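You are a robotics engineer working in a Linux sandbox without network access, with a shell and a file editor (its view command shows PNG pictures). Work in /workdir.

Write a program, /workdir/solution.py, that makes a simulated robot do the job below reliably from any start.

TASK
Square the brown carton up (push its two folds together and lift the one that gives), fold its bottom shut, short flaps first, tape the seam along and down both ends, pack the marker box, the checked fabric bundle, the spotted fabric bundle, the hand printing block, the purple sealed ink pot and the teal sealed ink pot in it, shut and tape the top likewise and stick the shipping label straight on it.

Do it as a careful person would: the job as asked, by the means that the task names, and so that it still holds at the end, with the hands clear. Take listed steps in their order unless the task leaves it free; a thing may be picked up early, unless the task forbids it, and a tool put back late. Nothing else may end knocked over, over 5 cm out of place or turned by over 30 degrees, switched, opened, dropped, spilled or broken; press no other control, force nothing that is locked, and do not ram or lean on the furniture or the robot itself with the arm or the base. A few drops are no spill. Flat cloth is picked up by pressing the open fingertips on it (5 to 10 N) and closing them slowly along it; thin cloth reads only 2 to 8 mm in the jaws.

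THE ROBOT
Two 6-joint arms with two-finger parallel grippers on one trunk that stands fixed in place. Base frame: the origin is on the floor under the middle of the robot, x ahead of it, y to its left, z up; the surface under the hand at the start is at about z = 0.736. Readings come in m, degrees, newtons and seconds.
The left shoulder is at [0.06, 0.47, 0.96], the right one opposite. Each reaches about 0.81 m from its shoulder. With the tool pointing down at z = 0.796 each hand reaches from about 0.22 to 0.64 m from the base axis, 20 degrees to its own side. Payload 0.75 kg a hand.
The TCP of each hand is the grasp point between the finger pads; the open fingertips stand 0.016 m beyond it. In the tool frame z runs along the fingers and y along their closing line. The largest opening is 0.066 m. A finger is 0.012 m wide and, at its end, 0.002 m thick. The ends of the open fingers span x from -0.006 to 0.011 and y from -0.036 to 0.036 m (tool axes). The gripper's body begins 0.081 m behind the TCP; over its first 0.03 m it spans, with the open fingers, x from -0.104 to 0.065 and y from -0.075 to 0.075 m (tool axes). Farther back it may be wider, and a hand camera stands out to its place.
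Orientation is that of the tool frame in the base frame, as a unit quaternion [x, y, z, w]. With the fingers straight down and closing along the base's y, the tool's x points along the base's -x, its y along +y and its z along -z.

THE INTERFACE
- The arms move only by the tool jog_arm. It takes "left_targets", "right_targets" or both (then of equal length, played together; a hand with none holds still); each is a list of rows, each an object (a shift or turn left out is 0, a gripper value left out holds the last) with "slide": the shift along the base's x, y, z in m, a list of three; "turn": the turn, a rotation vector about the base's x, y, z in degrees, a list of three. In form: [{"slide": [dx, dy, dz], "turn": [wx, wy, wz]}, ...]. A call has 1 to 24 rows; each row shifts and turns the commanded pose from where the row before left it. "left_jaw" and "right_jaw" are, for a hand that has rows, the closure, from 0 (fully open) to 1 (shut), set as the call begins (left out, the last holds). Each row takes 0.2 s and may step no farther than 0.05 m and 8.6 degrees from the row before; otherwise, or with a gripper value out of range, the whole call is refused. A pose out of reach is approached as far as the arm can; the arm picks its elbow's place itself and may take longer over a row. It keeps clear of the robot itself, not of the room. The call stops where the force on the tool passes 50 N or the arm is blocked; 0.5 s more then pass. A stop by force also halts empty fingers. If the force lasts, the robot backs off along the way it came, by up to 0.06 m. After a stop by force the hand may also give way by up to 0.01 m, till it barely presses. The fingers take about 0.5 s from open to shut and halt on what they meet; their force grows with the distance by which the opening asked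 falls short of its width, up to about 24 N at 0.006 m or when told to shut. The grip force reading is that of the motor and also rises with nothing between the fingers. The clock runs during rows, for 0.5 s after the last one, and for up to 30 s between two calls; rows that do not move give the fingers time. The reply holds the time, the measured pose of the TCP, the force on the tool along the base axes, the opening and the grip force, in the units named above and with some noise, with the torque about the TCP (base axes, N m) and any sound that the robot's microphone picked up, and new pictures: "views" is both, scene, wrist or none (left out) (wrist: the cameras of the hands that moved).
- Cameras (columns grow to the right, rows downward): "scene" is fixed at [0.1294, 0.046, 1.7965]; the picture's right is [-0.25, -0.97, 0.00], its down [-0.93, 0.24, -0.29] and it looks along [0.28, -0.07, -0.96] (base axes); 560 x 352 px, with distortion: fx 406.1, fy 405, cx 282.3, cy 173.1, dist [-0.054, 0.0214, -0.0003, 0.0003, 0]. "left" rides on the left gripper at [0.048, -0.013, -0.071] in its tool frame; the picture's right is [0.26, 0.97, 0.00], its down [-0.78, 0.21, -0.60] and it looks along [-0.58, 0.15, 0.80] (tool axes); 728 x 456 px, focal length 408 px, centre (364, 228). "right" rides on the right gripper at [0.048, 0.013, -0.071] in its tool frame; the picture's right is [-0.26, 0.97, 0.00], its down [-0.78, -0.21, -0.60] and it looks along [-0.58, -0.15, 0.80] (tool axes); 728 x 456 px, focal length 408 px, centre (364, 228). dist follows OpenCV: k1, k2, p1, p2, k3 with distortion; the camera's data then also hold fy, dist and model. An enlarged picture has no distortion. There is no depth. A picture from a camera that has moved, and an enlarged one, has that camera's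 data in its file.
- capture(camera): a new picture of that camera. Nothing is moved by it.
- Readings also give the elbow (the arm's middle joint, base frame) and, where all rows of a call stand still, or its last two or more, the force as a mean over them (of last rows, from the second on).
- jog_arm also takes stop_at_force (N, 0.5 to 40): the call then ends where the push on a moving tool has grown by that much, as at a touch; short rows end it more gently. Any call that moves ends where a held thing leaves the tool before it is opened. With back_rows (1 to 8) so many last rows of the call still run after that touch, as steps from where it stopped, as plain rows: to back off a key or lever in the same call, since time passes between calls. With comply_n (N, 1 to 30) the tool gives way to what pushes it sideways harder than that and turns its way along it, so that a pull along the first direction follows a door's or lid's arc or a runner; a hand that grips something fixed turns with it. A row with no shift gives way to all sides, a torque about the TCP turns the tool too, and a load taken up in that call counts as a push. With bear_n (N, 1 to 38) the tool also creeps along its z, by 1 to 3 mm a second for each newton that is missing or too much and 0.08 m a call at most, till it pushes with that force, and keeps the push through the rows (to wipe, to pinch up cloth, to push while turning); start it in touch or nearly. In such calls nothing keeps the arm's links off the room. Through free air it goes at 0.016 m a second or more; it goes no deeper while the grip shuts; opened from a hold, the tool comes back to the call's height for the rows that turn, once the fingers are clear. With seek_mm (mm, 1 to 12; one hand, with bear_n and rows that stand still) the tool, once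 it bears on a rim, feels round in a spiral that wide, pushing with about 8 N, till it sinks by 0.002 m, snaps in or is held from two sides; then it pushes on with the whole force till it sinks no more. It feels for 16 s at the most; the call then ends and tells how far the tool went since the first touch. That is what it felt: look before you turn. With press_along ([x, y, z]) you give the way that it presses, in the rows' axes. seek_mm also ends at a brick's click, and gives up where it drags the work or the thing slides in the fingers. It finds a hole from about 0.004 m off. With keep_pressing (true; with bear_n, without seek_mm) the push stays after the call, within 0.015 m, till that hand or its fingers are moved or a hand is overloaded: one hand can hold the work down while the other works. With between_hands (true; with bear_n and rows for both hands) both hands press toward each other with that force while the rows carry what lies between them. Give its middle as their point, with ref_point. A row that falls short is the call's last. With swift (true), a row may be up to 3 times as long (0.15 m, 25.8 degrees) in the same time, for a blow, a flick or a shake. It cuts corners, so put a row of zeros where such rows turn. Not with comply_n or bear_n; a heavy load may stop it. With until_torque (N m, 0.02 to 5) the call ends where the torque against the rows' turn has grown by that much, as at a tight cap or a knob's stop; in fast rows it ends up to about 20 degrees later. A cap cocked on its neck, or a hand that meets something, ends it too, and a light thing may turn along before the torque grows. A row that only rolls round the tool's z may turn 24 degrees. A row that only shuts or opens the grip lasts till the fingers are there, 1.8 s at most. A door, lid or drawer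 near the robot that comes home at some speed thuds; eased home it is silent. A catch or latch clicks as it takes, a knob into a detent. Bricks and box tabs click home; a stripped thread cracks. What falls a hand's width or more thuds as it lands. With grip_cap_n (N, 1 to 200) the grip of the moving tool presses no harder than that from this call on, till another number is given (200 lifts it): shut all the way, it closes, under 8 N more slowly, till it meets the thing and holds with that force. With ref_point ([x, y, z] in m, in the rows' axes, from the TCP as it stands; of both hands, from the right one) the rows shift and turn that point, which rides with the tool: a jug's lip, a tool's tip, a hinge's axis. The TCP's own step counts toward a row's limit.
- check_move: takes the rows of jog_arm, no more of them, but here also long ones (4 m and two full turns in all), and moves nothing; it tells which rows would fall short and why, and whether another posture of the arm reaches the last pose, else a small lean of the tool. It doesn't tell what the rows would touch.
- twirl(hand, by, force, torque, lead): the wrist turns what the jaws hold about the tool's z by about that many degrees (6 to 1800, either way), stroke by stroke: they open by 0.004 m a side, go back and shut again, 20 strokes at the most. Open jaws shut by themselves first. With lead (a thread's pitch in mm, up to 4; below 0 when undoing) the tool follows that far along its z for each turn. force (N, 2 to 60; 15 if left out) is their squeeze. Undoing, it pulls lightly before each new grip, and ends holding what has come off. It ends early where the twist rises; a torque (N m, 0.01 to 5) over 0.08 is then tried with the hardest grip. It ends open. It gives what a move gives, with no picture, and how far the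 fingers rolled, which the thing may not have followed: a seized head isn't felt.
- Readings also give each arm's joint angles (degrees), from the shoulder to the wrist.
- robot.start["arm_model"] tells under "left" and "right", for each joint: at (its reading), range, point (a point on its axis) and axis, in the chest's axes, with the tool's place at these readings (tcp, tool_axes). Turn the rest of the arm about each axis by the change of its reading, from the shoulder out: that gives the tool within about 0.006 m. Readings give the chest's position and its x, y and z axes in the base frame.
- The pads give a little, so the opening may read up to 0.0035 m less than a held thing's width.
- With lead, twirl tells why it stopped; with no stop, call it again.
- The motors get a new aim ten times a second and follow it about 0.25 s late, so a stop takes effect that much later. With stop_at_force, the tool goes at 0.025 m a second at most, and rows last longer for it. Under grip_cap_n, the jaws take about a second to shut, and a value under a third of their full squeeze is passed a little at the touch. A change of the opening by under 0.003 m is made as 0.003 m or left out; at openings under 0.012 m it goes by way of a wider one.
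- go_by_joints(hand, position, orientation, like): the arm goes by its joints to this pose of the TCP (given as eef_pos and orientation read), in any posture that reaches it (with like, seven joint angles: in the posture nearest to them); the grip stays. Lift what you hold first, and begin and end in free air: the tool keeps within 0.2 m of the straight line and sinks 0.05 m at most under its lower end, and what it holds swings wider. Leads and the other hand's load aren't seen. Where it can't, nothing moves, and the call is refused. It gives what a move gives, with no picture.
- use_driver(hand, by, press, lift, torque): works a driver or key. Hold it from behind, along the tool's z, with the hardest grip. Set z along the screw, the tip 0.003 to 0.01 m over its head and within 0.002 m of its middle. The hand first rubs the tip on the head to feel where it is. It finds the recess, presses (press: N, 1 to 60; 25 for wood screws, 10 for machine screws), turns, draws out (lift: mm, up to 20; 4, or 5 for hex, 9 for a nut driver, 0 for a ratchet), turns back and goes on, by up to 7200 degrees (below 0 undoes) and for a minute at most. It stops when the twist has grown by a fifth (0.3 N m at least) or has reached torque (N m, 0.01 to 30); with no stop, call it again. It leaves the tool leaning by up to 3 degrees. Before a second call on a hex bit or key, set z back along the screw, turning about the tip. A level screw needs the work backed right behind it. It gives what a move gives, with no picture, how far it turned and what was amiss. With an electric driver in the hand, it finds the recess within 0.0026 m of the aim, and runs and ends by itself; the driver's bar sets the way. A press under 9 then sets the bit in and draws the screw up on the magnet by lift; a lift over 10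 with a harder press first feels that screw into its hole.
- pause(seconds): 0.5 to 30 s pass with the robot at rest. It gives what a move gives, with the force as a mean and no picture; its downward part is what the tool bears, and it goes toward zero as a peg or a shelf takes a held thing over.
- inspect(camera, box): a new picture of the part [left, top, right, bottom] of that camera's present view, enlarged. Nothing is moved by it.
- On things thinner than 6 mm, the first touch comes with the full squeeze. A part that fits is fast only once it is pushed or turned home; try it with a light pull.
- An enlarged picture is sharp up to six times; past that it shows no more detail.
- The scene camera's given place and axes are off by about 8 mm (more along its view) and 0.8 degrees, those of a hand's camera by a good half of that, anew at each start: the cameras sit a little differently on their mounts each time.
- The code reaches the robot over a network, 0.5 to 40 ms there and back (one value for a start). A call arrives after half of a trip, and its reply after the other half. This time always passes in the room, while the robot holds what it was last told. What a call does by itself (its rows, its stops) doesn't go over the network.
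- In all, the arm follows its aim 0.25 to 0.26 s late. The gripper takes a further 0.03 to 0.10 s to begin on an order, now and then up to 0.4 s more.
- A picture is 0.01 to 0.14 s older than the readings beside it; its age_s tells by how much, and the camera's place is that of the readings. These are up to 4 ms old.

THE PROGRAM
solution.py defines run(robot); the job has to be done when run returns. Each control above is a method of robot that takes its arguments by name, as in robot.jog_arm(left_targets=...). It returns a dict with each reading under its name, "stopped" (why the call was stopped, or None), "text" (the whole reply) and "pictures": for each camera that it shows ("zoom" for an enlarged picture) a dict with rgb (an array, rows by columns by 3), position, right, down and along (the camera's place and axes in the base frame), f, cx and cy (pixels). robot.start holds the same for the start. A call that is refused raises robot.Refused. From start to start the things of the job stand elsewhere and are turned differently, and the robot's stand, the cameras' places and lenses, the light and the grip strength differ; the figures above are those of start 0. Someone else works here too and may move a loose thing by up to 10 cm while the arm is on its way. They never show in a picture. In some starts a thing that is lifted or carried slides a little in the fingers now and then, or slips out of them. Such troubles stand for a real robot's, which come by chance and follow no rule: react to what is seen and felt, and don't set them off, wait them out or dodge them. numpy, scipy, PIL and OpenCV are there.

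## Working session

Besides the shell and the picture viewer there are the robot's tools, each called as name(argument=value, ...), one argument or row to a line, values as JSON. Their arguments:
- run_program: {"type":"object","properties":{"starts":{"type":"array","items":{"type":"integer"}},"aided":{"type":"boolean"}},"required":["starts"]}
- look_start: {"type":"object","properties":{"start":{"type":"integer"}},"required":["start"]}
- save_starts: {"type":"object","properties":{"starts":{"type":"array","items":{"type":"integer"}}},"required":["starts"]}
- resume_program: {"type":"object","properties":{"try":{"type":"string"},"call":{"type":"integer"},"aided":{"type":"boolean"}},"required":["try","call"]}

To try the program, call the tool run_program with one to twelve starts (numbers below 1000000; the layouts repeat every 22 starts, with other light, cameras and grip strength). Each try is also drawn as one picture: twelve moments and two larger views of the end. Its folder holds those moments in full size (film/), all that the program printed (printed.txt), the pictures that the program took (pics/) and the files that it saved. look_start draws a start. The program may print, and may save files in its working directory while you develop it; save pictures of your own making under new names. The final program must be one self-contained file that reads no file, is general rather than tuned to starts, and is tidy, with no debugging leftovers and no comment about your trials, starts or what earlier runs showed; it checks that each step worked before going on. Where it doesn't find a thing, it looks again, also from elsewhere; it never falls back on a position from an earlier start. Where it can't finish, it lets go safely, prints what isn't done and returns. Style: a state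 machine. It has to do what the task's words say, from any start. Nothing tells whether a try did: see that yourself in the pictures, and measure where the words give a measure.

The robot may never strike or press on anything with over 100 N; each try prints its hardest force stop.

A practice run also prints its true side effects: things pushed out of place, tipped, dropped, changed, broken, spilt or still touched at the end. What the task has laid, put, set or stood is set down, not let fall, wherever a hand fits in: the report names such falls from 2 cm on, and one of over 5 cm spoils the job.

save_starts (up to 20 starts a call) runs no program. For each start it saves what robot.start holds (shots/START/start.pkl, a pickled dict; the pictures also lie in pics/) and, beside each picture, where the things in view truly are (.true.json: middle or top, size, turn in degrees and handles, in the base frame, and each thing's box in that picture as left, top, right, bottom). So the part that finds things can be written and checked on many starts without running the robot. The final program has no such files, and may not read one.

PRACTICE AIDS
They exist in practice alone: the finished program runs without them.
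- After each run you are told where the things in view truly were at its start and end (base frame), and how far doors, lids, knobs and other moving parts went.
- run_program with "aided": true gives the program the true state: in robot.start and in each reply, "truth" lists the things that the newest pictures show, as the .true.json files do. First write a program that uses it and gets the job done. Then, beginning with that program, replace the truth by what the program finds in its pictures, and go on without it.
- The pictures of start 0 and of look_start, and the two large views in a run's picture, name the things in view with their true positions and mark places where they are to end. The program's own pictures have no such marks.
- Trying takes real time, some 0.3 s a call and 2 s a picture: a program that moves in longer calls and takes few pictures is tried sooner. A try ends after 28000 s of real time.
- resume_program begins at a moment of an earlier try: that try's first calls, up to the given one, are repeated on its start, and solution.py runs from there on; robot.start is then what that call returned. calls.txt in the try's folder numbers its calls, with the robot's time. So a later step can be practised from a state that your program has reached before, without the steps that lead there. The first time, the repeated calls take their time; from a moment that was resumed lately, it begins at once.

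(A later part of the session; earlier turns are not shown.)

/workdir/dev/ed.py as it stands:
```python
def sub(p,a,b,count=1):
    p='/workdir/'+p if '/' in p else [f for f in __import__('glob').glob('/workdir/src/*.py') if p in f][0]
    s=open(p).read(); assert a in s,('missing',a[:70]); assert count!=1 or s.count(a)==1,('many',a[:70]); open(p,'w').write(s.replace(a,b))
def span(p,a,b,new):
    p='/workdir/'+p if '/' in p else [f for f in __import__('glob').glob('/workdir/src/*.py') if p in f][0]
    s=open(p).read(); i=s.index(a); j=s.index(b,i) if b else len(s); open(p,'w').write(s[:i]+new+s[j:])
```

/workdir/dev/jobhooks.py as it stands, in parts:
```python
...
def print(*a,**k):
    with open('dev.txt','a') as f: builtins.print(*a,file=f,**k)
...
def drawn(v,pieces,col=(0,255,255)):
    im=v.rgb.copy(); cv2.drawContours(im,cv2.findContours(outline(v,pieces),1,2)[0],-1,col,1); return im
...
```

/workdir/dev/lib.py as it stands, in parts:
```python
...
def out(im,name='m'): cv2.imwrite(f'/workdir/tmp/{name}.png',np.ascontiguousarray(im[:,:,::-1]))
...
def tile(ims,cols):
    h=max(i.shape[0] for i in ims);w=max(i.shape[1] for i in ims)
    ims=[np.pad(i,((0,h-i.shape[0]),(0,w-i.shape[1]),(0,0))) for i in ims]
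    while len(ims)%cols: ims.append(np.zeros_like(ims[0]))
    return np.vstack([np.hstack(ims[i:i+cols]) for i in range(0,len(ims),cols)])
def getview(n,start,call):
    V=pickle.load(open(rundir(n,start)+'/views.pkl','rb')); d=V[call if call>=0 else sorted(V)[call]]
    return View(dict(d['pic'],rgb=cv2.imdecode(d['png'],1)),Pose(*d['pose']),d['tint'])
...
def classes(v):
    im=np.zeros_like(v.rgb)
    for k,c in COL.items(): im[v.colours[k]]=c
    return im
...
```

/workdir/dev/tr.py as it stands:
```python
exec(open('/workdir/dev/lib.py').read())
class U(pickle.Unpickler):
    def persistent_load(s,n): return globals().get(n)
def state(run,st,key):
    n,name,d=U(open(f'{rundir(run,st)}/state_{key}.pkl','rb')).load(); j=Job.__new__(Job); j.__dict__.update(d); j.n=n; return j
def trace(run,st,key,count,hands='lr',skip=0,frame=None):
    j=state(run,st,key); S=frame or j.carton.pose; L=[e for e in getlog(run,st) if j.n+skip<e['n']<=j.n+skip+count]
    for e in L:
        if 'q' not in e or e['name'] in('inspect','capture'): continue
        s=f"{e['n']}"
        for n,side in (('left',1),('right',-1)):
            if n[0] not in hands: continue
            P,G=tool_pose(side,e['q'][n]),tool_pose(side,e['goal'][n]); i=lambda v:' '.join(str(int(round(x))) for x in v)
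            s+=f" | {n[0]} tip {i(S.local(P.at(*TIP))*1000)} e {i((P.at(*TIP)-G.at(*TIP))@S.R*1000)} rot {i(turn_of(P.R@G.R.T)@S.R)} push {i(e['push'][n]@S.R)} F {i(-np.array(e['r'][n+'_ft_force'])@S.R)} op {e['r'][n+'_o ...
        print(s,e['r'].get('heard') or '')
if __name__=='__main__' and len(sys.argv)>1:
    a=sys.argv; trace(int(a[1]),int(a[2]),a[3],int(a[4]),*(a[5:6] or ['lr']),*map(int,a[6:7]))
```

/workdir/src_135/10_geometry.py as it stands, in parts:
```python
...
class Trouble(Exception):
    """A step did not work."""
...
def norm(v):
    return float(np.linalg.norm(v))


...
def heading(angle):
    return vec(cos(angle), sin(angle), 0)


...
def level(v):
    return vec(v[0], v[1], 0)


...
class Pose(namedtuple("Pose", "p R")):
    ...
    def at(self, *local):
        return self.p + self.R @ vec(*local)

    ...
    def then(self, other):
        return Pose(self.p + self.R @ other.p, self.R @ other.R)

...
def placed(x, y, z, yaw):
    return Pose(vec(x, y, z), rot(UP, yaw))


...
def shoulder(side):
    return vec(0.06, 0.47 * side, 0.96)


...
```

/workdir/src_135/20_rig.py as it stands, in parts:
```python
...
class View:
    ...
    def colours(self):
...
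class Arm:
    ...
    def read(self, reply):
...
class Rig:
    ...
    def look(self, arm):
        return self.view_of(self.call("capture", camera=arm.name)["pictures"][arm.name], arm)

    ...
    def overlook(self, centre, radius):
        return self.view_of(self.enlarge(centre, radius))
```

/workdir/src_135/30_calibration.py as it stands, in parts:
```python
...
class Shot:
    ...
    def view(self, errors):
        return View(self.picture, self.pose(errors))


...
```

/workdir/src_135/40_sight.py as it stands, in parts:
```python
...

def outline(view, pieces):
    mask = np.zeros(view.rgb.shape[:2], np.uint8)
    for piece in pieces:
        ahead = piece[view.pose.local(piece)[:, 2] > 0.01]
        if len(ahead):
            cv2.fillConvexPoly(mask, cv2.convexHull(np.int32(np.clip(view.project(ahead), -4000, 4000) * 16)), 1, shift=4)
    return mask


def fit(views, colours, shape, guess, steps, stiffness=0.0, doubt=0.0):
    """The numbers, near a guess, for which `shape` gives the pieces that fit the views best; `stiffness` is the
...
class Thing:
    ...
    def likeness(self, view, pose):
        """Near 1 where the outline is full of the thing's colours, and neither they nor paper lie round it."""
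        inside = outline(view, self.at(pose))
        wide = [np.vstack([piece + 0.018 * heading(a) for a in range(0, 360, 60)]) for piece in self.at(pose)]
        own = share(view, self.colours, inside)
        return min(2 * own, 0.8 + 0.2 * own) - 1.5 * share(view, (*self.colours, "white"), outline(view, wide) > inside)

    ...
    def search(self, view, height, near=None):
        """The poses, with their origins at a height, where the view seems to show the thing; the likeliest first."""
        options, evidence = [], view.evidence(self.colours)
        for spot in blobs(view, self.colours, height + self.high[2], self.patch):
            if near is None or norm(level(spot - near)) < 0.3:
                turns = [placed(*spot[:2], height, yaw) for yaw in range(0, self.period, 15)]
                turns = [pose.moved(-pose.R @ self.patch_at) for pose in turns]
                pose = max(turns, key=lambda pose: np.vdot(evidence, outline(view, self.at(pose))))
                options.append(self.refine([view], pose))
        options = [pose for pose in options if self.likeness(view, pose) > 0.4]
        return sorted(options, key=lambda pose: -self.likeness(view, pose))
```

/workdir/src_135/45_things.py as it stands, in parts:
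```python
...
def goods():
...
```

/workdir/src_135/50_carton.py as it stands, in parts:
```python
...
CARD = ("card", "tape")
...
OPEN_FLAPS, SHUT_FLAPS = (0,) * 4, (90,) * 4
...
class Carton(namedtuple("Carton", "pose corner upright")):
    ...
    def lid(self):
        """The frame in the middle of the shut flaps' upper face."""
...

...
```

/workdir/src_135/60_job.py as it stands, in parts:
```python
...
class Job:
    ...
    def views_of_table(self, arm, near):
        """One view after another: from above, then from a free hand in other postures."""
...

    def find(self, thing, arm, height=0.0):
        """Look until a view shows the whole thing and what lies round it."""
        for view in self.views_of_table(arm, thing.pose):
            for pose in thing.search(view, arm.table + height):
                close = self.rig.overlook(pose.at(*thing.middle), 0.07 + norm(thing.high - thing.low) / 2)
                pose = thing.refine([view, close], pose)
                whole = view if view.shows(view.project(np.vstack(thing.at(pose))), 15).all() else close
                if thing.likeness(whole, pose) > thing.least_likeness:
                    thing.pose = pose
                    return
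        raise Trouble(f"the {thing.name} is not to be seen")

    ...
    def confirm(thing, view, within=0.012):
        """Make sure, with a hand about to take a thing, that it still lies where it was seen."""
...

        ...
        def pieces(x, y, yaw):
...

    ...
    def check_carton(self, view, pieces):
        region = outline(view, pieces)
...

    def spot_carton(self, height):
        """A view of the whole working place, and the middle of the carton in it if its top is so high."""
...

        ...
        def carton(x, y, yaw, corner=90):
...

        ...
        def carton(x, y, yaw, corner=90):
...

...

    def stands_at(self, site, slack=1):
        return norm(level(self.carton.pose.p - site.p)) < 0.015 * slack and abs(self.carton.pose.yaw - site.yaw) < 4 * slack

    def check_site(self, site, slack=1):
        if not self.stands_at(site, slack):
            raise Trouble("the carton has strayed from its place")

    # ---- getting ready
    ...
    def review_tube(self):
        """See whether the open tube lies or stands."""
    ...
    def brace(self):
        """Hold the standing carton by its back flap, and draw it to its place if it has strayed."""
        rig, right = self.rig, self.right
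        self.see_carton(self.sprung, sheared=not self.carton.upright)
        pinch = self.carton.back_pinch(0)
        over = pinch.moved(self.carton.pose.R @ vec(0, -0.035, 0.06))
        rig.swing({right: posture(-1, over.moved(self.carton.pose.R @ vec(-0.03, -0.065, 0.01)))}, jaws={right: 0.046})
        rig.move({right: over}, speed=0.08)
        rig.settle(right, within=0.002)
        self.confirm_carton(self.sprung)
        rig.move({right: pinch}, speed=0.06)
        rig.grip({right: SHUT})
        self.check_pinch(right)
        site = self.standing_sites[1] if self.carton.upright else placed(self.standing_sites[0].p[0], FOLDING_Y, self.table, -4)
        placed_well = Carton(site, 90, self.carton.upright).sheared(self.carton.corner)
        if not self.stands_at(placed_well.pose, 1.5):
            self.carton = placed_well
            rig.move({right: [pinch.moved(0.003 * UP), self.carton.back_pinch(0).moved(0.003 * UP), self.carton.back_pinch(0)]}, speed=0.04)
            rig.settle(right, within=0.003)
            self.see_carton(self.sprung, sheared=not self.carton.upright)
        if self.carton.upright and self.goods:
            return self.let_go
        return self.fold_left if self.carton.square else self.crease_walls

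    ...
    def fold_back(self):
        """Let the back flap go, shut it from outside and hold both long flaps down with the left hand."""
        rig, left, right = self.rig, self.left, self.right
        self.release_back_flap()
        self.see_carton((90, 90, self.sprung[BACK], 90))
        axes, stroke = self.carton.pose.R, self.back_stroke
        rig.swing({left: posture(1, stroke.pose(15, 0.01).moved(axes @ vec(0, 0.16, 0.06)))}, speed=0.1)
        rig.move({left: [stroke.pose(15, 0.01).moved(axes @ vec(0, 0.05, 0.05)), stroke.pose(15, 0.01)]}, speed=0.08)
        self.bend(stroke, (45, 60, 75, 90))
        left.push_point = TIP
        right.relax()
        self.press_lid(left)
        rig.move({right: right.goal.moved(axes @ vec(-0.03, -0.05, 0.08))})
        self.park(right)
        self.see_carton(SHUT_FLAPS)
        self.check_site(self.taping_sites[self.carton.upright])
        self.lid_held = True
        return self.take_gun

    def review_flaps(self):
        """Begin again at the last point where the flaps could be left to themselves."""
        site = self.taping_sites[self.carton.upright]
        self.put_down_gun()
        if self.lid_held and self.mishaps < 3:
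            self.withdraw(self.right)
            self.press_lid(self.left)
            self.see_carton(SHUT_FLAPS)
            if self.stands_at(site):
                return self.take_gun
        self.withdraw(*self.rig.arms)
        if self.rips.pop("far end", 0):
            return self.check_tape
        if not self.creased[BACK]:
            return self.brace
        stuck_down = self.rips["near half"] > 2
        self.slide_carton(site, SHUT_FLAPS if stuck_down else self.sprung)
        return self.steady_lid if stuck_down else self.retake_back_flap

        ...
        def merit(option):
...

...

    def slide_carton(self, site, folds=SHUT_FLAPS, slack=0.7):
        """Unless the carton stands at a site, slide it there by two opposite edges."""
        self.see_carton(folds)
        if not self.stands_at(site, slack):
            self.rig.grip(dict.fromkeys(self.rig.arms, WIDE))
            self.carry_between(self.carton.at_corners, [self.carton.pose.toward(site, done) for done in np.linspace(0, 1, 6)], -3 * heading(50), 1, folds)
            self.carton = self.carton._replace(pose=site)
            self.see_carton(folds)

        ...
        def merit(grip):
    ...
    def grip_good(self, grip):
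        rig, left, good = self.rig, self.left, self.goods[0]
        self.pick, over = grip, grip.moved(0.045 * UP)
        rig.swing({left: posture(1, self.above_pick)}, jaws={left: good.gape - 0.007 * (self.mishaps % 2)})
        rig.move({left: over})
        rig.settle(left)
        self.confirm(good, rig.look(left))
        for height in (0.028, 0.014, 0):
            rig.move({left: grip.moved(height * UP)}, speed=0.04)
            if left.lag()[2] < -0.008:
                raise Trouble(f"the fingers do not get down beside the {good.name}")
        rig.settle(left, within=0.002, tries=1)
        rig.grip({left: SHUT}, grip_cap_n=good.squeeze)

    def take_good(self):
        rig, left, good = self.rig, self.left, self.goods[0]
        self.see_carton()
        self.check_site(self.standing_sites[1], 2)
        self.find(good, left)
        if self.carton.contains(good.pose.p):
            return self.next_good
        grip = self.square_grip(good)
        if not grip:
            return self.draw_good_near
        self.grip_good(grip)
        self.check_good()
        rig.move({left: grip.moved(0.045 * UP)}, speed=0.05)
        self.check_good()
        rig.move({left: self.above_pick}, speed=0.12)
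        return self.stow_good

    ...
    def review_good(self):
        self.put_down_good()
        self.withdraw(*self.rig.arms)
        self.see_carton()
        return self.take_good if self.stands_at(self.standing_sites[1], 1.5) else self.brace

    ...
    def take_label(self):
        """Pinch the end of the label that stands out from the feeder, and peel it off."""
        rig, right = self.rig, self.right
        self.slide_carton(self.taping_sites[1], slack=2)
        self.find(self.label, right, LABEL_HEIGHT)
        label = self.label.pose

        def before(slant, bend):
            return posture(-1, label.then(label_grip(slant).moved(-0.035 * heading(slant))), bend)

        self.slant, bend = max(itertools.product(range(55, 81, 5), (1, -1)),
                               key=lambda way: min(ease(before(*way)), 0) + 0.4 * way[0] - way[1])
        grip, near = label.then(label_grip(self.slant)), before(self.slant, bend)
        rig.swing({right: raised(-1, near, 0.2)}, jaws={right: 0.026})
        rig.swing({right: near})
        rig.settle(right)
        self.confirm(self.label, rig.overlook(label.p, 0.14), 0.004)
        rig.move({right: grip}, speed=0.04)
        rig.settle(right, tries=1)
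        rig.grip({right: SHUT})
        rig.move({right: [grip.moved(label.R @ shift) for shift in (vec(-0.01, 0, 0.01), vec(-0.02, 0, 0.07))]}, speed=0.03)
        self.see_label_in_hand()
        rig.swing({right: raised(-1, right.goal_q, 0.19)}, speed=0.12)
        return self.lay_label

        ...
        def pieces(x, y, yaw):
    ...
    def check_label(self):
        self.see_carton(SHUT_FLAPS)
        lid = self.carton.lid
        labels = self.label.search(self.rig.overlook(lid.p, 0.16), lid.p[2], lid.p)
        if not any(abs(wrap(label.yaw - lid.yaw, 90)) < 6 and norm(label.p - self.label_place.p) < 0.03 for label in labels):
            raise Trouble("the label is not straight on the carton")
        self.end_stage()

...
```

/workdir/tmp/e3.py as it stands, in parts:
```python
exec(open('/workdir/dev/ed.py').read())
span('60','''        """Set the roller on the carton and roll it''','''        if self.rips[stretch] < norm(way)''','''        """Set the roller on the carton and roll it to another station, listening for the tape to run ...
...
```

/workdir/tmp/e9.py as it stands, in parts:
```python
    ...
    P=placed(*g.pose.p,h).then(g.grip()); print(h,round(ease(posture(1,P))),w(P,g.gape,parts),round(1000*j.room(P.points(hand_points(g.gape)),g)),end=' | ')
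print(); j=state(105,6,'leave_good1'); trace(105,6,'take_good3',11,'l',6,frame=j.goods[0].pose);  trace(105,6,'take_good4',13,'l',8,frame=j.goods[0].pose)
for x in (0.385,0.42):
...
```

View /workdir/tmp/m.png

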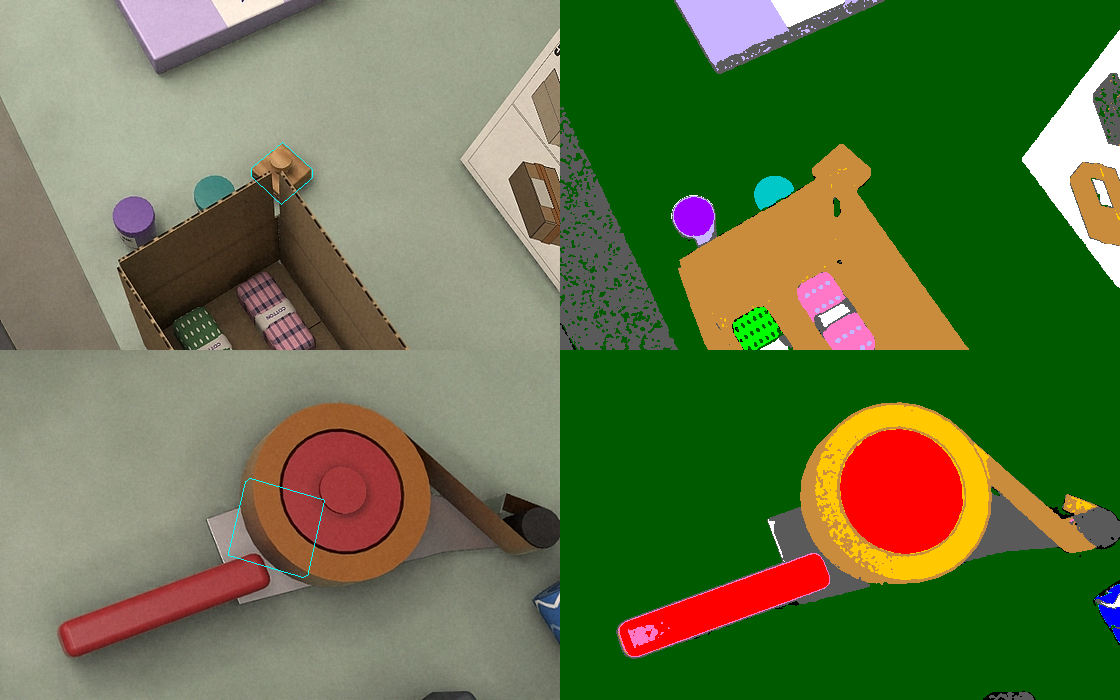

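```bash
cd /workdir; cat > tmp/e.py <<'E'
exec(open('/workdir/dev/ed.py').read())
sub('40','''def outline(view, pieces):''','''def widened(pieces, margin):
    return [np.vstack([piece + margin * heading(a) for a in range(0, 360, 60)]) for piece in pieces]


def outline(view, pieces):''')
sub('40','''        inside = outline(view, self.at(pose))
        wide = [np.vstack([piece + 0.018 * heading(a) for a in range(0, 360, 60)]) for piece in self.at(pose)]
''','''        inside, wide = outline(view, self.at(pose)), outline(view, widened(self.at(pose), 0.018))
''')
sub('40','outline(view, wide) > inside)','wide > inside)')
sub('40','norm(level(spot - near)) < 0.3:','norm(level(spot - near.p)) < 0.35:')
sub('60','lid.p[2], lid.p)','lid.p[2], lid)')
sub('60','''        for view in self.views_of_table(arm, thing.pose):
            for pose in thing.search(view, arm.table + height):
                close = self.rig.overlook(pose.at(*thing.middle), 0.07 + norm(thing.high - thing.low) / 2)
''','''        for view in map(self.past_carton, self.views_of_table(arm, thing.pose)):
            for pose in thing.search(view, arm.table + height, thing.pose):
                close = self.past_carton(self.rig.overlook(pose.at(*thing.middle), 0.07 + norm(thing.high - thing.low) / 2))
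''')
sub('60','''    def find(self, thing''','''    def past_carton(self, view):
        """A view in which the carton counts for nothing; the printing block has its colour."""
        view.colours["card"] &= outline(view, widened(self.carton.pieces(), 0.007)) == 0
        return view

    def find(self, thing''')
sub('60','self.confirm(good, rig.look(left))','self.confirm(good, self.past_carton(rig.look(left)))')
sub('60','''    def stands_at(self, site, slack=1):
        return norm(level(self.carton.pose.p - site.p)) < 0.015 * slack and abs(self.carton.pose.yaw - site.yaw) < 4 * slack

    def check_site(self, site, slack=1):
        if not self.stands_at(site, slack):
            raise Trouble("the carton has strayed from its place")
''','''    def stands_at(self, site, shift, turn):
        return norm(level(self.carton.pose.p - site.p)) < shift and abs(self.carton.pose.yaw - site.yaw) < turn

    def stands_for_taping(self):
        """Whether the gun can get round the carton; there is more leeway toward the right shoulder."""
        site = self.taping_sites[self.carton.upright].then(placed(-0.005, -0.007, 0, 1.5))
        return self.stands_at(site, 0.021 + 0.002 * self.mishaps, 4 + 0.5 * self.mishaps)
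''')
sub('60','self.stands_at(placed_well.pose, 1.5)','self.stands_at(placed_well.pose, 0.022, 6)')
sub('60','''        self.check_site(self.taping_sites[self.carton.upright])
''','''        if not self.stands_for_taping():
            raise Trouble("the carton has strayed from its place")
''')
sub('60','if self.stands_at(site):','if self.stands_for_taping():')
sub('60','''        self.check_site(self.standing_sites[1], 2)
''','''        if not self.stands_at(self.standing_sites[1], 0.03, 8):
            raise Trouble("the carton has strayed from its place")
''')
sub('60','self.stands_at(self.standing_sites[1], 1.5)','self.stands_at(self.standing_sites[1], 0.022, 6)')
sub('60','folds=SHUT_FLAPS, slack=0.7):','folds=SHUT_FLAPS, slack=(0.01, 2.8)):')
sub('60','self.stands_at(site, slack)','self.stands_at(site, *slack)')
sub('60','slack=2)','slack=(0.03, 8))')
E
python3 tmp/e.py; sed -n 7,26p runs/135_start37/dev.txt | cut -c1-150; sed -n '/def review_table/,/def check_pinch/p' src/60_job.py
```

```text
   table seen 0.7344 felt 0.7353 0.7364 edge 0.285 -5
== 77 square_up t=101 k=1.10
      card 0.96 table 0.017   105  seen [ 0.61 -0.07] -1 th 32/None err [-0. -1.  1.] 0.3 t0 
== 105 stand_up t=135 k=1.10
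    cc [-0.5 -0.5 -0.1]
      card 0.68 table 0.175   122  seen [ 0.416 -0.08 ] -7 th 62/62 err [ 5. -8.  5.] 2.3 t86 bb-3
stand_up: the carton is not as it should be
== 122 review_tube t=161 k=1.10
      card 0.76 table 0.229review_tube: the carton is not as it should be
== 130 review_tube1 t=172 k=1.10
      card 0.76 table 0.228review_tube: the carton is not as it should be
== 133 review_tube2 t=175 k=1.10
      card 0.76 table 0.227review_tube: the carton is not as it should be
== 136 review_tube3 t=177 k=1.10
      card 0.76 table 0.230review_tube: the carton is not as it should be
== 139 give_up t=179 k=1.10
       
Not done: square the carton up; fold and tape its bottom; turn it over; pack the marker box; pack the checked fabric bundle; pack the spotted fabric b
end 142
    def review_table(self):
        self.withdraw(*self.rig.arms)
        return self.get_ready if self.mishaps > 1 or not self.edge else self.take_stock

    def room(self, points, but=None):
        """How far some points keep from the loose things on the table."""
        return clearance(points, [piece for thing in (*self.goods, self.gun) if thing is not but for piece in thing.at(thing.pose)])

    def room_at_folds(self, crease, yaw):
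        return self.room(np.vstack([pose.points(hand_points(WIDE)) for pose in straddle(crease, yaw, 2, 0.008)]))

    # ---- opening the carton

    def feel_table(self, poses):
        """Lower the outer fingertips onto the table and note its height for each hand."""
        for depth in np.arange(0.003, 0.02, 0.0025):
            self.rig.move({arm: pose.moved(-depth * UP) for arm, pose in poses.items()}, speed=0.02)
            for arm in poses:
                arm.table = arm.pose.at(*arm.push_point)[2]
            poses = {arm: pose for arm, pose in poses.items() if arm.lag()[2] > -0.004}
            if not poses:
                break
        felt = [arm.table for arm in self.rig.arms]
        if poses or np.abs(np.subtract(felt, self.table)).max() > 0.0075:
            self.left.table = self.right.table = self.table
            raise Trouble("the fingers did not come down on the table")
        self.table = np.mean(felt)

    def at_folds(self, crease, yaw, corner=2, gap=0.0):
        return {arm: pose.moved(arm.table * UP) for arm, pose in zip(self.rig.arms, straddle(crease, yaw, corner, gap))}

    def squeeze(self, stations, force, seat=0, speed=0.06):
        """Push the folds together, and toward the crease that the carton rests on, while the hands go through
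        stations (crease, yaw, corner); gives their distance."""
        arms, poses = self.rig.arms, [self.at_folds(*station) for station in stations]
        crease, yaw = stations[-1][:2]
        for arm in arms:
            down_the_wall = unit(crease + arm.table * UP - poses[-1][arm].at(*arm.push_point))
            arm.push = seat * down_the_wall - arm.side * force * heading(yaw + 90)
        self.rig.move({arm: [pose[arm] for pose in poses] for arm in arms}, speed=speed)
        return norm(np.subtract(*(arm.pose.at(*arm.push_point) for arm in arms)))

    def line_up(self):
        """Take the flat carton between the hands, where they have room, and slide it straight before the robot."""
        rig, arms, site = self.rig, self.rig.arms, self.crease_site
        self.see_flat_carton()
        yaw = bearing(-self.carton.pose.R[:, 2])
        crease = level(self.carton.middle) - (HALF_LONG - HALF_WIDE) * heading(yaw + 90) + BOARD * UP

        def stations(along):
            start, end = crease + along * heading(yaw), site + along * X
            return [(start + (end - start) * done, yaw * (1 - done)) for done in np.linspace(0, 1, 6)]

        def room(along):
            return min(0.012, *(self.room_at_folds(p + self.table * UP, turn) for p, turn in stations(along))) - 0.02 * abs(along)

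        way = stations(max(np.arange(-0.1, 0.041, 0.01), key=room))
        crease, end = way[0][0], way[-1][0]
        for arm in arms:
            arm.push_point = TIP + arm.side * WIDE / 2 * Y
        over = self.at_folds(crease + 0.1 * UP, yaw, gap=0.008)
        rig.swing({arm: posture(arm.side, pose) for arm, pose in over.items()}, jaws=dict.fromkeys(arms, WIDE))
        rig.settle(*arms, within=0.002)
        self.confirm_carton()
        rig.move(self.at_folds(crease + 0.01 * UP, yaw, gap=0.008), speed=0.06)
        rig.settle(*arms)
        self.feel_table({arm: pose.moved((arm.table - pose.at(*arm.push_point)[2]) * UP) for arm, pose in over.items()})
        rig.move(self.at_folds(crease + 0.001 * UP, yaw, gap=0.008), speed=0.02)
        rig.move(self.at_folds(crease, yaw), speed=0.02)
        self.squeeze([(crease, yaw)], 4)
        span = self.squeeze(way[1:], 4, speed=0.03)
        if abs(span - 2 * (HALF_LONG + HALF_WIDE)) > 0.013:
            raise Trouble("the carton is not between the hands")
        for arm in arms:
            arm.relax()
        for place in (end + 0.003 * UP, site + 0.004 * UP, site):
            rig.move(self.at_folds(place, 0, gap=0.006), speed=0.03)
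        return self.square_up

    def square_up(self):
        """Push the two folds together, lift them until the carton is square, and lay it down again."""
        rig, arms, site = self.rig, self.rig.arms, self.crease_site

        def squeeze(corners, force, seat=0):
            return self.squeeze([(site, 0, corner) for corner in corners], force, seat)

        rig.settle(*arms)
        flat = [squeeze([2], force) for force in (0, 5, 9)][-1]
        squeeze([6, 12, 18], 9)
        if not any(flat - squeeze([18], force) > 0.002 + 0.00005 * force for force in (14, 18, 22, 25)):
            squeeze([18], 9)
            squeeze([12, 6, 2], 5)
            raise Trouble("the folds do not give")
        for corner, force in ((18, 12), (22, 10), (30, 8)):
            squeeze([corner], force)
        site = vec(LYING_X, *site[1:])
        lack = 0.0
        for corners, force, seat in (([30], 7, 1), ([38], 5, 5), ([50], 3, 7), ([62], 2, 8), ([70, 78], 2, 8), ([87], 2, 8),
                                     ([96], 2, 8), ([87, 78], 2, 8), ([64, 50], 2, 8), ([40], 2, 8)):
            wanting = sum(arm.lag() @ (-arm.side * Y) + 0.001 for arm in arms) / sum(arm.give(Y) for arm in arms)
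            lack = np.clip(lack + 0.7 * wanting, -5, 3)
            squeeze(corners, force + lack, seat)
        for arm in arms:
            arm.relax()
        rig.move({arm: [arm.goal.moved(vec(0, 0.02 * arm.side, 0)), arm.goal.moved(vec(0, 0.06 * arm.side, 0.025))] for arm in arms}, speed=0.05)
        rig.move({arm: arm.goal.moved(0.13 * UP) for arm in arms})
        self.park(*arms)
        self.see_lying_carton(site + vec(0, 0.05, self.table + 0.05), 30)
        if self.carton.corner < 18:
            raise Trouble("the carton has sprung flat again")
        return self.stand_up

    def stand_up(self):
        """Take the lying carton by the upper flap of its near end and stand it on its far end."""
        rig, right = self.rig, self.right
        square = self.carton.sheared(90)
        pinch = square.back_pinch(-28)
        pinch = pinch.moved((square.back_pinch(0).p[2] - pinch.p[2]) * UP)
        before = pinch.moved(-0.055 * pinch.R[:, 2])
        rig.swing({right: posture(-1, before.moved(0.1 * UP), -1)}, jaws={right: 0.056})
        rig.move({right: before})
        self.confirm_carton()
        rig.move({right: pinch}, speed=0.08)
        rig.grip({right: SHUT})
        rig.move({right: square.back_pinch(-18)}, speed=0.05)
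        self.check_pinch(right)
        site = self.standing_sites[self.carton.upright]
        site = site.moved((right.table - site.p[2]) * UP)
        rig.cross(right, standing_track(right.goal_q, self.carton, site))
        rig.settle(right)
        self.carton = square._replace(pose=site)
        rig.move({right: [self.carton.back_pinch(0).moved(height * UP) for height in (0.008, -0.002)]}, speed=0.03)
        rig.move({right: self.carton.back_pinch(-3).moved(max(-right.lag()[2], 0) * UP)}, speed=0.03)
        self.check_pinch(right)
        self.see_carton(sheared=not self.carton.upright)
        self.end_stage()
        return self.let_go if self.carton.upright else self.crease_walls

    def crease_walls(self):
        """The open tube springs back askew: shear it well past square by its long flaps, so that it stays open."""
        rig, left, right = self.rig, self.left, self.right
        start, back = self.carton, right.goal
        rig.swing({left: posture(1, start.front_pinch.moved(0.07 * UP), -1)}, jaws={left: 0.03})
        rig.settle(left)
        rig.move({left: start.front_pinch}, speed=0.06)
        rig.grip({left: SHUT})
        self.check_pinch(left)

        def shift(corner):
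            y = start.sheared(90).pose.p[1]
            return (np.interp(corner, [min(start.corner, 80), 90, 140], [y, FOLDING_Y, FOLDING_Y + 0.025]) - y) * Y

        for corners, force in (((58, 74, 90), 1.4), ((105, 120, 130, 140), 2.6), ((120, 105, 88), 0)):
            for arm in rig.arms:
                arm.push_point, arm.push = TIP, -arm.side * force * start.pose.R[:, 1]
            rig.move({left: [start.sheared(corner).front_pinch.moved(shift(corner)) for corner in corners],
                      right: [back.moved(shift(corner)) for corner in corners]}, speed=0.06)
        rig.grip({left: 0.03})
        rig.move({left: [left.goal.moved(vec(0, aside, 0.06)) for aside in (0.01, 0.16)]}, speed=0.1)
        self.carton = start._replace(pose=start.pose.moved(shift(90)))
        self.see_carton(sheared=True)
        if not self.carton.square:
            raise Trouble("the carton does not stay square")
        return self.fold_left

    def review_tube(self):
        """See whether the open tube lies or stands."""
        self.withdraw(*self.rig.arms)
        view, spot = self.spot_carton(0.05)

        def standing(x, y, yaw, corner):
            return Carton(placed(x, y, self.table, yaw), corner, False)

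        def lying_down(x, y, yaw, corner):
            return Carton(lying(x, y, self.table, yaw, max(corner, 2)), max(corner, 2), False)

        def fitted(shape, corner):
            return shape(*fit([view], CARD, lambda *numbers: shape(*numbers).pieces(), (*spot[:2], 0, corner), (0.03, 0.03, 12, 12)))

        self.carton = max(fitted(lying_down, 15), fitted(standing, 40), fitted(standing, 100),
                          key=lambda carton: np.vdot(view.evidence(CARD) - 0.2, outline(view, carton.pieces())))
        self.check_carton(view, self.carton.pieces())
        if self.carton.pose.R[2, 2] < 0.5:
            return self.line_up
        self.end_stage()
        return self.brace

    @staticmethod
    def check_pinch(arm):
```

```bash
cd /workdir; grep -n "def see_carton" -A18 src/60_job.py; python3 dev/tr.py 135 37 stand_up 17 r 6 | cut -c1-150; cat > tmp/l7.py <<'E'
exec(open('/workdir/dev/cv.py').read())
ims=[]
for k,s in ((122,'review_tube'),(130,'review_tube1')):
    j=state(135,37,s); v=getview(135,37,k); ims+=[drawn(v,j.carton.pieces()),classes(v)]; print(j.carton.pose.p,j.carton.pose.yaw,j.carton.corner)
out(tile(ims,2))
E
python3 tmp/l7.py; grep -h -B1 "== .* crease_walls " runs/{128,133,135}_start*/dev.txt | grep card | awk '{print $2,$4,$11,$12,$13}' | sed 's/ th//; s/ err.*//' | sort -k2 | tr '\n' ';'
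```

```text
184:    def see_carton(self, folds=OPEN_FLAPS, sheared=False):
185-        """Find the standing carton near where it was."""
186-        def carton(x, y, yaw, corner=90):
187-            return Carton(placed(x, y, self.table, yaw), corner, self.carton.upright)
188-
189-        view, count = self.rig.overlook(self.carton.middle, 0.23), 3 + sheared
190-        if sheared:
191-            self.carton = max(map(self.carton.sheared, range(15, 100, 5)),
192-                              key=lambda option: np.vdot(view.evidence(CARD), outline(view, option.pieces(folds))))
193-        guess, steps = (*self.carton.pose.p[:2], self.carton.pose.yaw, self.carton.corner), (0.012, 0.012, 5, 6)
194-        self.carton = carton(*fit([view], CARD, lambda *numbers: carton(*numbers).pieces(folds), guess[:count], steps[:count]))
195-        self.check_carton(view, self.carton.pieces(folds))
196-        return view
197-
198-    def stands_at(self, site, shift, turn):
199-        return norm(level(self.carton.pose.p - site.p)) < shift and abs(self.carton.pose.yaw - site.yaw) < turn
200-
201-    def stands_for_taping(self):
202-        """Whether the gun can get round the carton; there is more leeway toward the right shoulder."""
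112 | r tip 40 -115 226 e -2 -3 0 rot 0 0 1 push 0 0 0 F -5 4 -3 op 3.2 
113 | r tip 63 -111 229 e 2 1 0 rot 0 0 0 push 0 0 0 F -4 -3 4 op 2.6 
114 | r tip 196 -122 207 e -3 -1 2 rot 0 0 0 push 0 0 0 F 9 -3 -1 op 2.6 
115 | r tip 219 -120 192 e -4 0 1 rot 0 0 0 push 0 0 0 F 8 -2 0 op 2.6 
116 | r tip 201 -108 124 e 6 -10 -10 rot -3 0 0 push 0 0 0 F 1 7 -9 op 2.6 
117 | r tip 197 -107 127 e 2 -9 -7 rot -2 0 0 push 0 0 0 F -6 4 2 op 3.2 
118 | r tip 194 -104 131 e -1 -6 -4 rot -1 0 0 push 0 0 0 F -7 6 2 op 3.5 
119 | r tip 197 -98 131 e 2 1 -3 rot -1 0 0 push 0 0 0 F -3 8 -5 op 3.5 
120 | r tip 189 -95 137 e 8 3 -3 rot 0 -1 0 push 0 0 0 F -14 2 10 op 3.2 
121 | r tip 193 -93 138 e 3 5 1 rot 0 0 0 push 0 0 0 F -2 8 -7 op 3.2 
123 | r tip 193 -93 138 e 3 5 1 rot 0 0 0 push 0 0 0 F -4 7 -5 op 3.5 
124 | r tip 193 -100 134 e 2 -2 -3 rot -1 0 0 push 0 0 0 F 0 -2 6 op 2.6 
125 | r tip 190 -100 135 e 0 -2 -2 rot 0 0 0 push 0 0 0 F -2 -3 11 op 18.6 
126 | r tip 252 -130 137 e -1 -2 0 rot 0 0 0 push 0 0 0 F 6 -1 1 op 18.6 
127 | r tip 282 -129 136 e 0 -1 0 rot 0 0 0 push 0 0 0 F 7 4 -14 op 18.6 
128 | r tip 298 -453 365 e 1 0 0 rot 0 0 0 push 0 0 0 F -4 0 6 op 18.6 
[ 0.4156 -0.0803  0.7359] -6.729034623511578 61.820965424666596
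[ 0.4093 -0.075   0.7359] 32.465450516190614 128.04979960055826
0.91 0.007 37/37;0.94 0.008 37/37;0.91 0.008 39/38;0.91 0.009 40/39;0.89 0.009 44/43;0.91 0.009 51/50;0.96 0.010 35/36;0.91 0.010 36/36;0.94 0.010 40/39;0.86 0.010 42/42;0.90 0.011 40/40;0.90 0.012 35/35;0.92 0.012 39/39;0.87 0.012 40/40;0.92 0.012 40/40;0.87 0.012 42/41;0.86 0.013 40/39;0.94 0.013 40/40;0.92 0.013 48/47;0.90 0.014 36/36;0.92 0.014 38/38;0.88 0.014 40/39;0.92 0.014 49/48;0.88 0.016 40/39;0.92 0.016 43/43;0.79 0.018 39/39;0.89 0.018 50/50;0.89 0.018 51/50;0.86 0.019 43/41;0.82 0.027 46/45;0.86 0.027 56/55;0.91 0.029 43/43;0.88 0.032 45/45;0.81 0.048 37/38;0.86 0.070 38/39;
```

View /workdir/tmp/m.png

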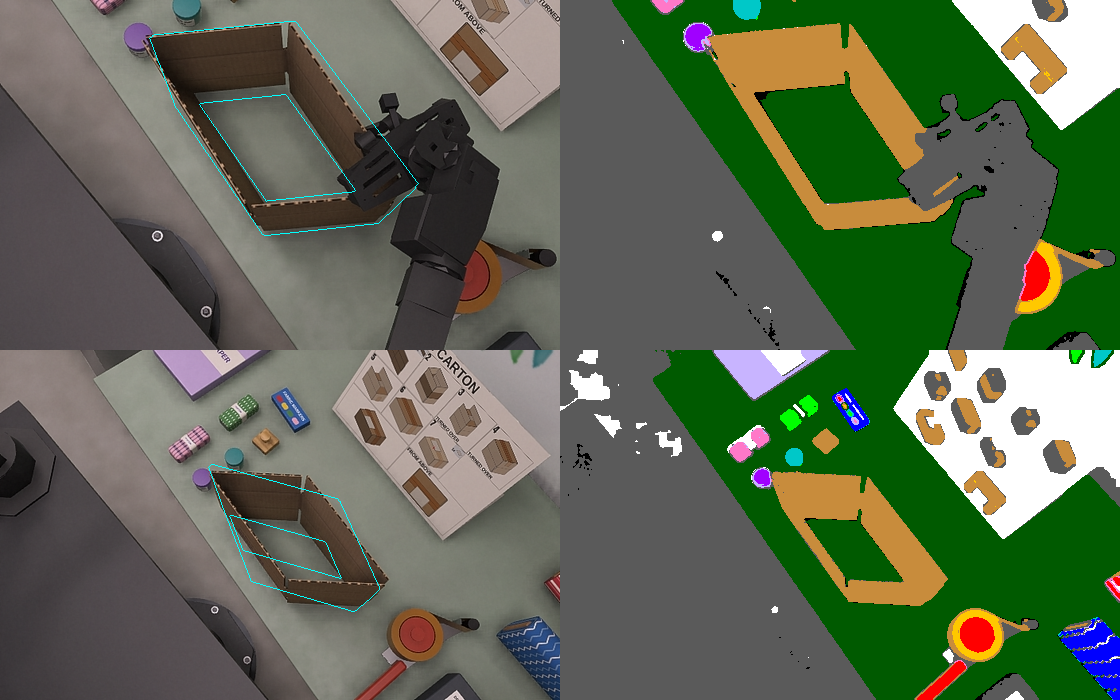

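```bash
cd /workdir; sed -n '/    def lay_over/,/---- packing/p' src/60_job.py; sed -n '/^class Carton/,/def back_pinch/p' src/50_carton.py; grep -n "^def lying" -A10 src/50_carton.py
```

```text
    def lay_over(self):
        """Lift the carton between two fingertips near its front, so that it swings onto its back, and lay it down."""
        ahead, height = 0.064, 0.124
        start = self.carton.pose.then(placed(-ahead, 0, height, 0))
        end = placed(0.42, -0.05, self.table + HALF_WIDE + BOARD + ahead, 0)
        top = start.toward(end, 0.7)
        self.rig.grip(dict.fromkeys(self.rig.arms, SHUT))
        self.carry_between(at_ends, [start, top.moved((self.table + 0.21 - top.p[2]) * UP), end], -4.5 * Y, -1)
        return self.see_which_way_up

    def see_which_way_up(self):
        """The carton's top shows the tape before it is turned, is plain while it lies, and open afterwards."""
        def box(x, y, yaw):
            return Carton(placed(x, y, self.table, yaw), 90, False)

        spot = self.spot_carton(WALL + FLAP)[1]
        view = self.rig.overlook(spot, 0.23)
        seen = box(*fit([view], CARD, lambda *place: box(*place).pieces(SHUT_FLAPS), (*spot[:2], 0), (0.02, 0.02, 10)))
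        lies = np.median(tape_contrast(view, seen.lid, SEAM)) < 0.05
        self.carton = seen._replace(upright=bool(lies or self.carton.upright))
        if lies:
            self.see_lying_carton(seen.pose.at(-FLAP / 2, 0, HALF_WIDE))
            return self.stand_up
        if not self.carton.upright:
            return self.turn_straight
        self.end_stage()
        return self.brace

    def review_box(self):
        self.withdraw(*self.rig.arms)
        return self.see_which_way_up

    # ---- packing
class Carton(namedtuple("Carton", "pose corner upright")):
    """The carton as it was last seen; it is upright once it stands on its shut bottom."""

    @property
    def rim(self):
        return WALL + (BOARD if self.upright else FLAP)

    @property
    def lid(self):
        """The frame in the middle of the shut flaps' upper face."""
        return self.pose.moved((self.rim + 0.0015) * UP)

    def end(self, side):
        """The frame in the middle of an end wall's upper edge, with y down that wall."""
        return self.lid.then(Pose(side * (HALF_LONG + BOARD) * Y, rot(X, -90)))

    def before_end(self, side):
        """A hand's pose from which its camera sees the end wall on its side."""
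        x, way = (0.05, -120) if side > 0 else (-0.09, 45)
        return self.lid.then(tip_at(vec(x, 0.2 * side, 0.01), pitched(heading(way), 15)))

    @property
    def middle(self):
        return self.pose.at(0, 0, (self.rim + FLAP) / 2)

    @property
    def square(self):
        return abs(self.corner - 90) < 11

    def contains(self, point):
        return (np.abs(self.pose.local(point)[:2]) < (HALF_WIDE, HALF_LONG)).all()

    def sheared(self, corner):
        """The carton as it would stand at another corner angle while its back wall is held."""
        shift = HALF_WIDE * (heading(self.corner - 90) - heading(corner - 90))
        return Carton(self.pose.moved(self.pose.R @ shift), corner, self.upright)

    @property
    def flaps(self):
        across = heading(self.corner - 90)
        ends = [(sign * HALF_LONG * Y - BOARD * UP, -sign * heading(self.corner), HALF_WIDE) for sign in (1, -1)]
        sides = [(sign * HALF_WIDE * across, -sign * X, HALF_LONG) for sign in (1, -1)]
        return [Flap(index, self.pose.at(*(hinge + self.rim * UP)), self.pose.R @ inward, self.pose.R[:, 2], half_length)
                for index, (hinge, inward, half_length) in enumerate(ends + sides)]

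    def pinch(self, side):
        """The right hand's pose on the upright back (1) or front (-1) flap."""
        return self.lid.then(tip_at(vec(side * (HALF_WIDE + BOARD / 2), -0.04, FLAP - 0.035), pitched(Y, 36)))

    @property
    def front_pinch(self):
        """The left hand's pose on the front flap, with its camera upward."""
        flap = self.flaps[FRONT]
        return tip_at(flap.point(0, FLAP - 0.023, 0.025), self.pose.R @ frame(vec(0, -sin(48), -cos(48)), -X))

    def back_pinch(self, bend):
16:def lying(x, y, table, yaw, corner):
17-    """The frame of a carton that lies on its front wall, its middle over (x, y) and its bottom toward the robot."""
18-    away = heading(yaw)
19-    return Pose(vec(x, y, table + BOARD + HALF_WIDE * sin(corner)) + away * TUBE / 2,
20-                np.column_stack([UP, np.cross(UP, away), -away]))
21-
22-
23-class Flap:
24-    """One of the four upper flaps; its fold is 0 when it stands in line with its wall and 90 when it is shut."""
25-
26-    def __init__(self, index, hinge, inward, up, half_length):
```

```bash
cd /workdir; cat > tmp/e.py <<'E'
exec(open('/workdir/dev/ed.py').read())
span('60','''        def fitted(shape, corner):''','''        self.check_carton(view, self.carton.pieces())
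        if self.carton.pose.R[2, 2] < 0.5''','''        def merit(carton):
            return np.vdot(evidence, outline(view, carton.pieces()))

        def fitted(shape):
            guesses = itertools.product(*(spot[:2, None] + np.arange(-0.05, 0.04, 0.02)), range(-24, 25, 12), range(10, 101, 18))
            for guess in sorted(guesses, key=lambda guess: -merit(shape(*guess)))[:3]:
                yield shape(*fit([view], CARD, lambda *numbers: shape(*numbers).pieces(), guess, (0.012, 0.012, 6, 8)))

        self.carton = max(*fitted(lying_down), *fitted(standing), key=merit)
''')
sub('60','''        view, spot = self.spot_carton(0.05)
''','''        view, spot = self.spot_carton(0.05)
        evidence = view.evidence(CARD) - 0.2
''')
E
python3 tmp/e.py; cat > tmp/l7.py <<'E'
exec(open('/workdir/dev/cv.py').read())
j=state(135,37,'review_tube'); j.withdraw=lambda *a:None; j.rig.overlook=lambda *a:getview(135,37,130); t=time.time()
print(j.review_tube().__name__,j.carton.pose.p,j.carton.pose.yaw,j.carton.corner,time.time()-t)
j=state(135,27,'review_tube'); j.withdraw=lambda *a:None; V=pickle.load(open('/workdir/runs/135_start27/views.pkl','rb')); j.rig.overlook=lambda *a:getview(135,27,min(k for k in V if k>j.n))
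print(j.review_tube().__name__,j.carton.pose.p,j.carton.corner)
j=state(135,32,'take_good4'); vs=iter([462,463]); j.rig.overlook=lambda *a:getview(135,32,next(vs)); g=j.goods[0]; print(g.pose.p,g.pose.yaw); j.find(g,j.left); print(g.pose.p,g.pose.yaw,g.likeness(j.past_carton(getview(135,32,462)),g.pose))
E
python3 tmp/l7.py; sed -n 86,98p runs/135_start36/dev.txt | cut -c1-120;  sed -n 82,94p runs/135_start39/dev.txt | cut -c1-120; grep -h "hand p scene" runs/{128,133,135}_start*/dev.txt | cut -c12-60 | tr '\n' ';'
```

```text
brace [ 0.4157 -0.0802  0.7359] -5.965727159636756 53.59882832280907 1.9576387405395508
line_up [ 0.4712 -0.0229  0.7765] 29.238372548999372
[0.5227 0.2115 0.7375] 12.356015244784887
[0.5216 0.2108 0.7381] 13.970109761454765 0.8950135992747054
== 467 next_good2 t=682 k=0.66
== 467 take_good3 t=682 k=0.66
      card 0.74 table 0.025   468  seen [0.386 0.001] 3 th 90/None err [ 6. -5.  2.] 0.1 t90 
      site off 1 1
    hand p scene [-7.  8.] 0 hand [-6.  8.] 0 sh 0.65
take_good: the hand printing block is not in the hand
== 480 review_good t=695 k=0.66
      card 0.74 table 0.025   489  seen [0.386 0.001] 3 th 90/None err [ 6. -5.  2.] 0.1 t90 
      site off 1 1
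== 489 take_good4 t=708 k=0.66
      card 0.74 table 0.025   490  seen [0.386 0.001] 3 th 90/None err [ 6. -5.  2.] 0.1 t90 
      site off 1 1
    hand p scene [-7.  8.] 0 hand [-4.  8.] 0 sh 0.68
== 463 next_good t=669 k=0.60
== 463 take_good2 t=669 k=0.60
      card 0.87 table 0.025   464  seen [ 0.387 -0.   ] 2 th 90/None err [ 3. -4.  1.] 0.3 t90 
      site off 2 0
    checke scene [-1.  4.] 0 hand [-2.  3.] 0 sh 0.48
take_good: the fingers do not get down beside the checked fabric bundle
== 472 review_good t=679 k=0.60
      card 0.87 table 0.024   480  seen [ 0.387 -0.   ] 2 th 90/None err [ 3. -3.  1.] 0.3 t90 
      site off 2 0
== 480 take_good3 t=693 k=0.60
      card 0.87 table 0.025   481  seen [ 0.387 -0.   ] 2 th 90/None err [ 3. -4.  1.] 0.0 t90 
      site off 2 0
    checke scene [-1.  4.] 0 hand [-1.  3.] 0 sh 0.47
scene [-0.  1.] 0 hand [ 1. -3.] -1 sh 0.97;scene [1. 1.] 0 hand [ 3. -4.] 2 sh 0.97;scene [-7.  7.] -2 hand [-6.  7.] 0 sh 0.99;scene [ 0. -1.] 1 hand [ 0. -3.] 0 sh 0.98;scene [ 1. -2.] 2 hand [ 2. -4.] 0 sh 0.98;scene [-4. -2.] 1 hand [-4. -3.] 1 sh 0.98;scene [ 3. -1.] 1 hand [ 4. -4.] 2 sh 0.98;scene [0. 3.] 1 hand [ 1. -1.] 0 sh 0.96;scene [ 8. -3.] 0 hand [ 7. -8.] 0 sh 0.96;scene [ 2. -3.] 1 hand [ 2. -3.] 1 sh 0.98;scene [2. 5.] 0 hand [2. 3.] -1 sh 0.99;scene [3. 1.] 0 hand [ 4. -1.] 1 sh 0.98;scene [-3.  2.] 0 hand [-2.  2.] -1 sh 0.99;scene [ 3. -0.] 1 hand [ 3. -3.] 0 sh 0.98;scene [-0. -0.] -1 hand [ 0. -3.] 0 sh 0.98;scene [-5. -2.] 0 hand [-4. -4.] 1 sh 0.98;scene [-5. -0.] -2 hand [-3.  0.] 1 sh 0.98;scene [-5.  1.] -2 hand [-3.  2.] -1 sh 0.99;scene [ 3. -0.] 0 hand [ 3. -3.] 1 sh 0.98;scene [ 4. -8.] 1 hand [  4. -12.] 1 sh 0.98;scene [-2. -4.] -1 hand [-2. -6.] 1 sh 0.98;scene [ 0. -0.] -1 hand [ 0. -4.] 0 sh 0.98;scene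 [ 0. -3.] 0 hand [ 1. -4.] 0 sh 0.98;scene [ 2. -2.] 0 hand [ 4. -4.] 1 sh 0.98;scene [1. 2.] 2 hand [ 1. -1.] 0 sh 0.97;scene [ 7. -3.] 1 hand [ 7. -7.] -1 sh 0.98;scene [ 2. -2.] 0 hand [ 2. -3.] 0 sh 0.98;scene [ 4. -9.] 1 hand [  4. -12.] 1 sh 0.98;scene [1. 1.] -1 hand [ 2. -4.] -3 sh 0.97;scene [-7.  8.] 0 hand [-6.  8.] 0 sh 0.65;scene [-7.  8.] 0 hand [-4.  8.] 0 sh 0.68;scene [-0.  0.] 0 hand [ 0. -3.] 0 sh 0.98;scene [-3.  1.] -1 hand [-0.  2.] 0 sh 0.98;
```

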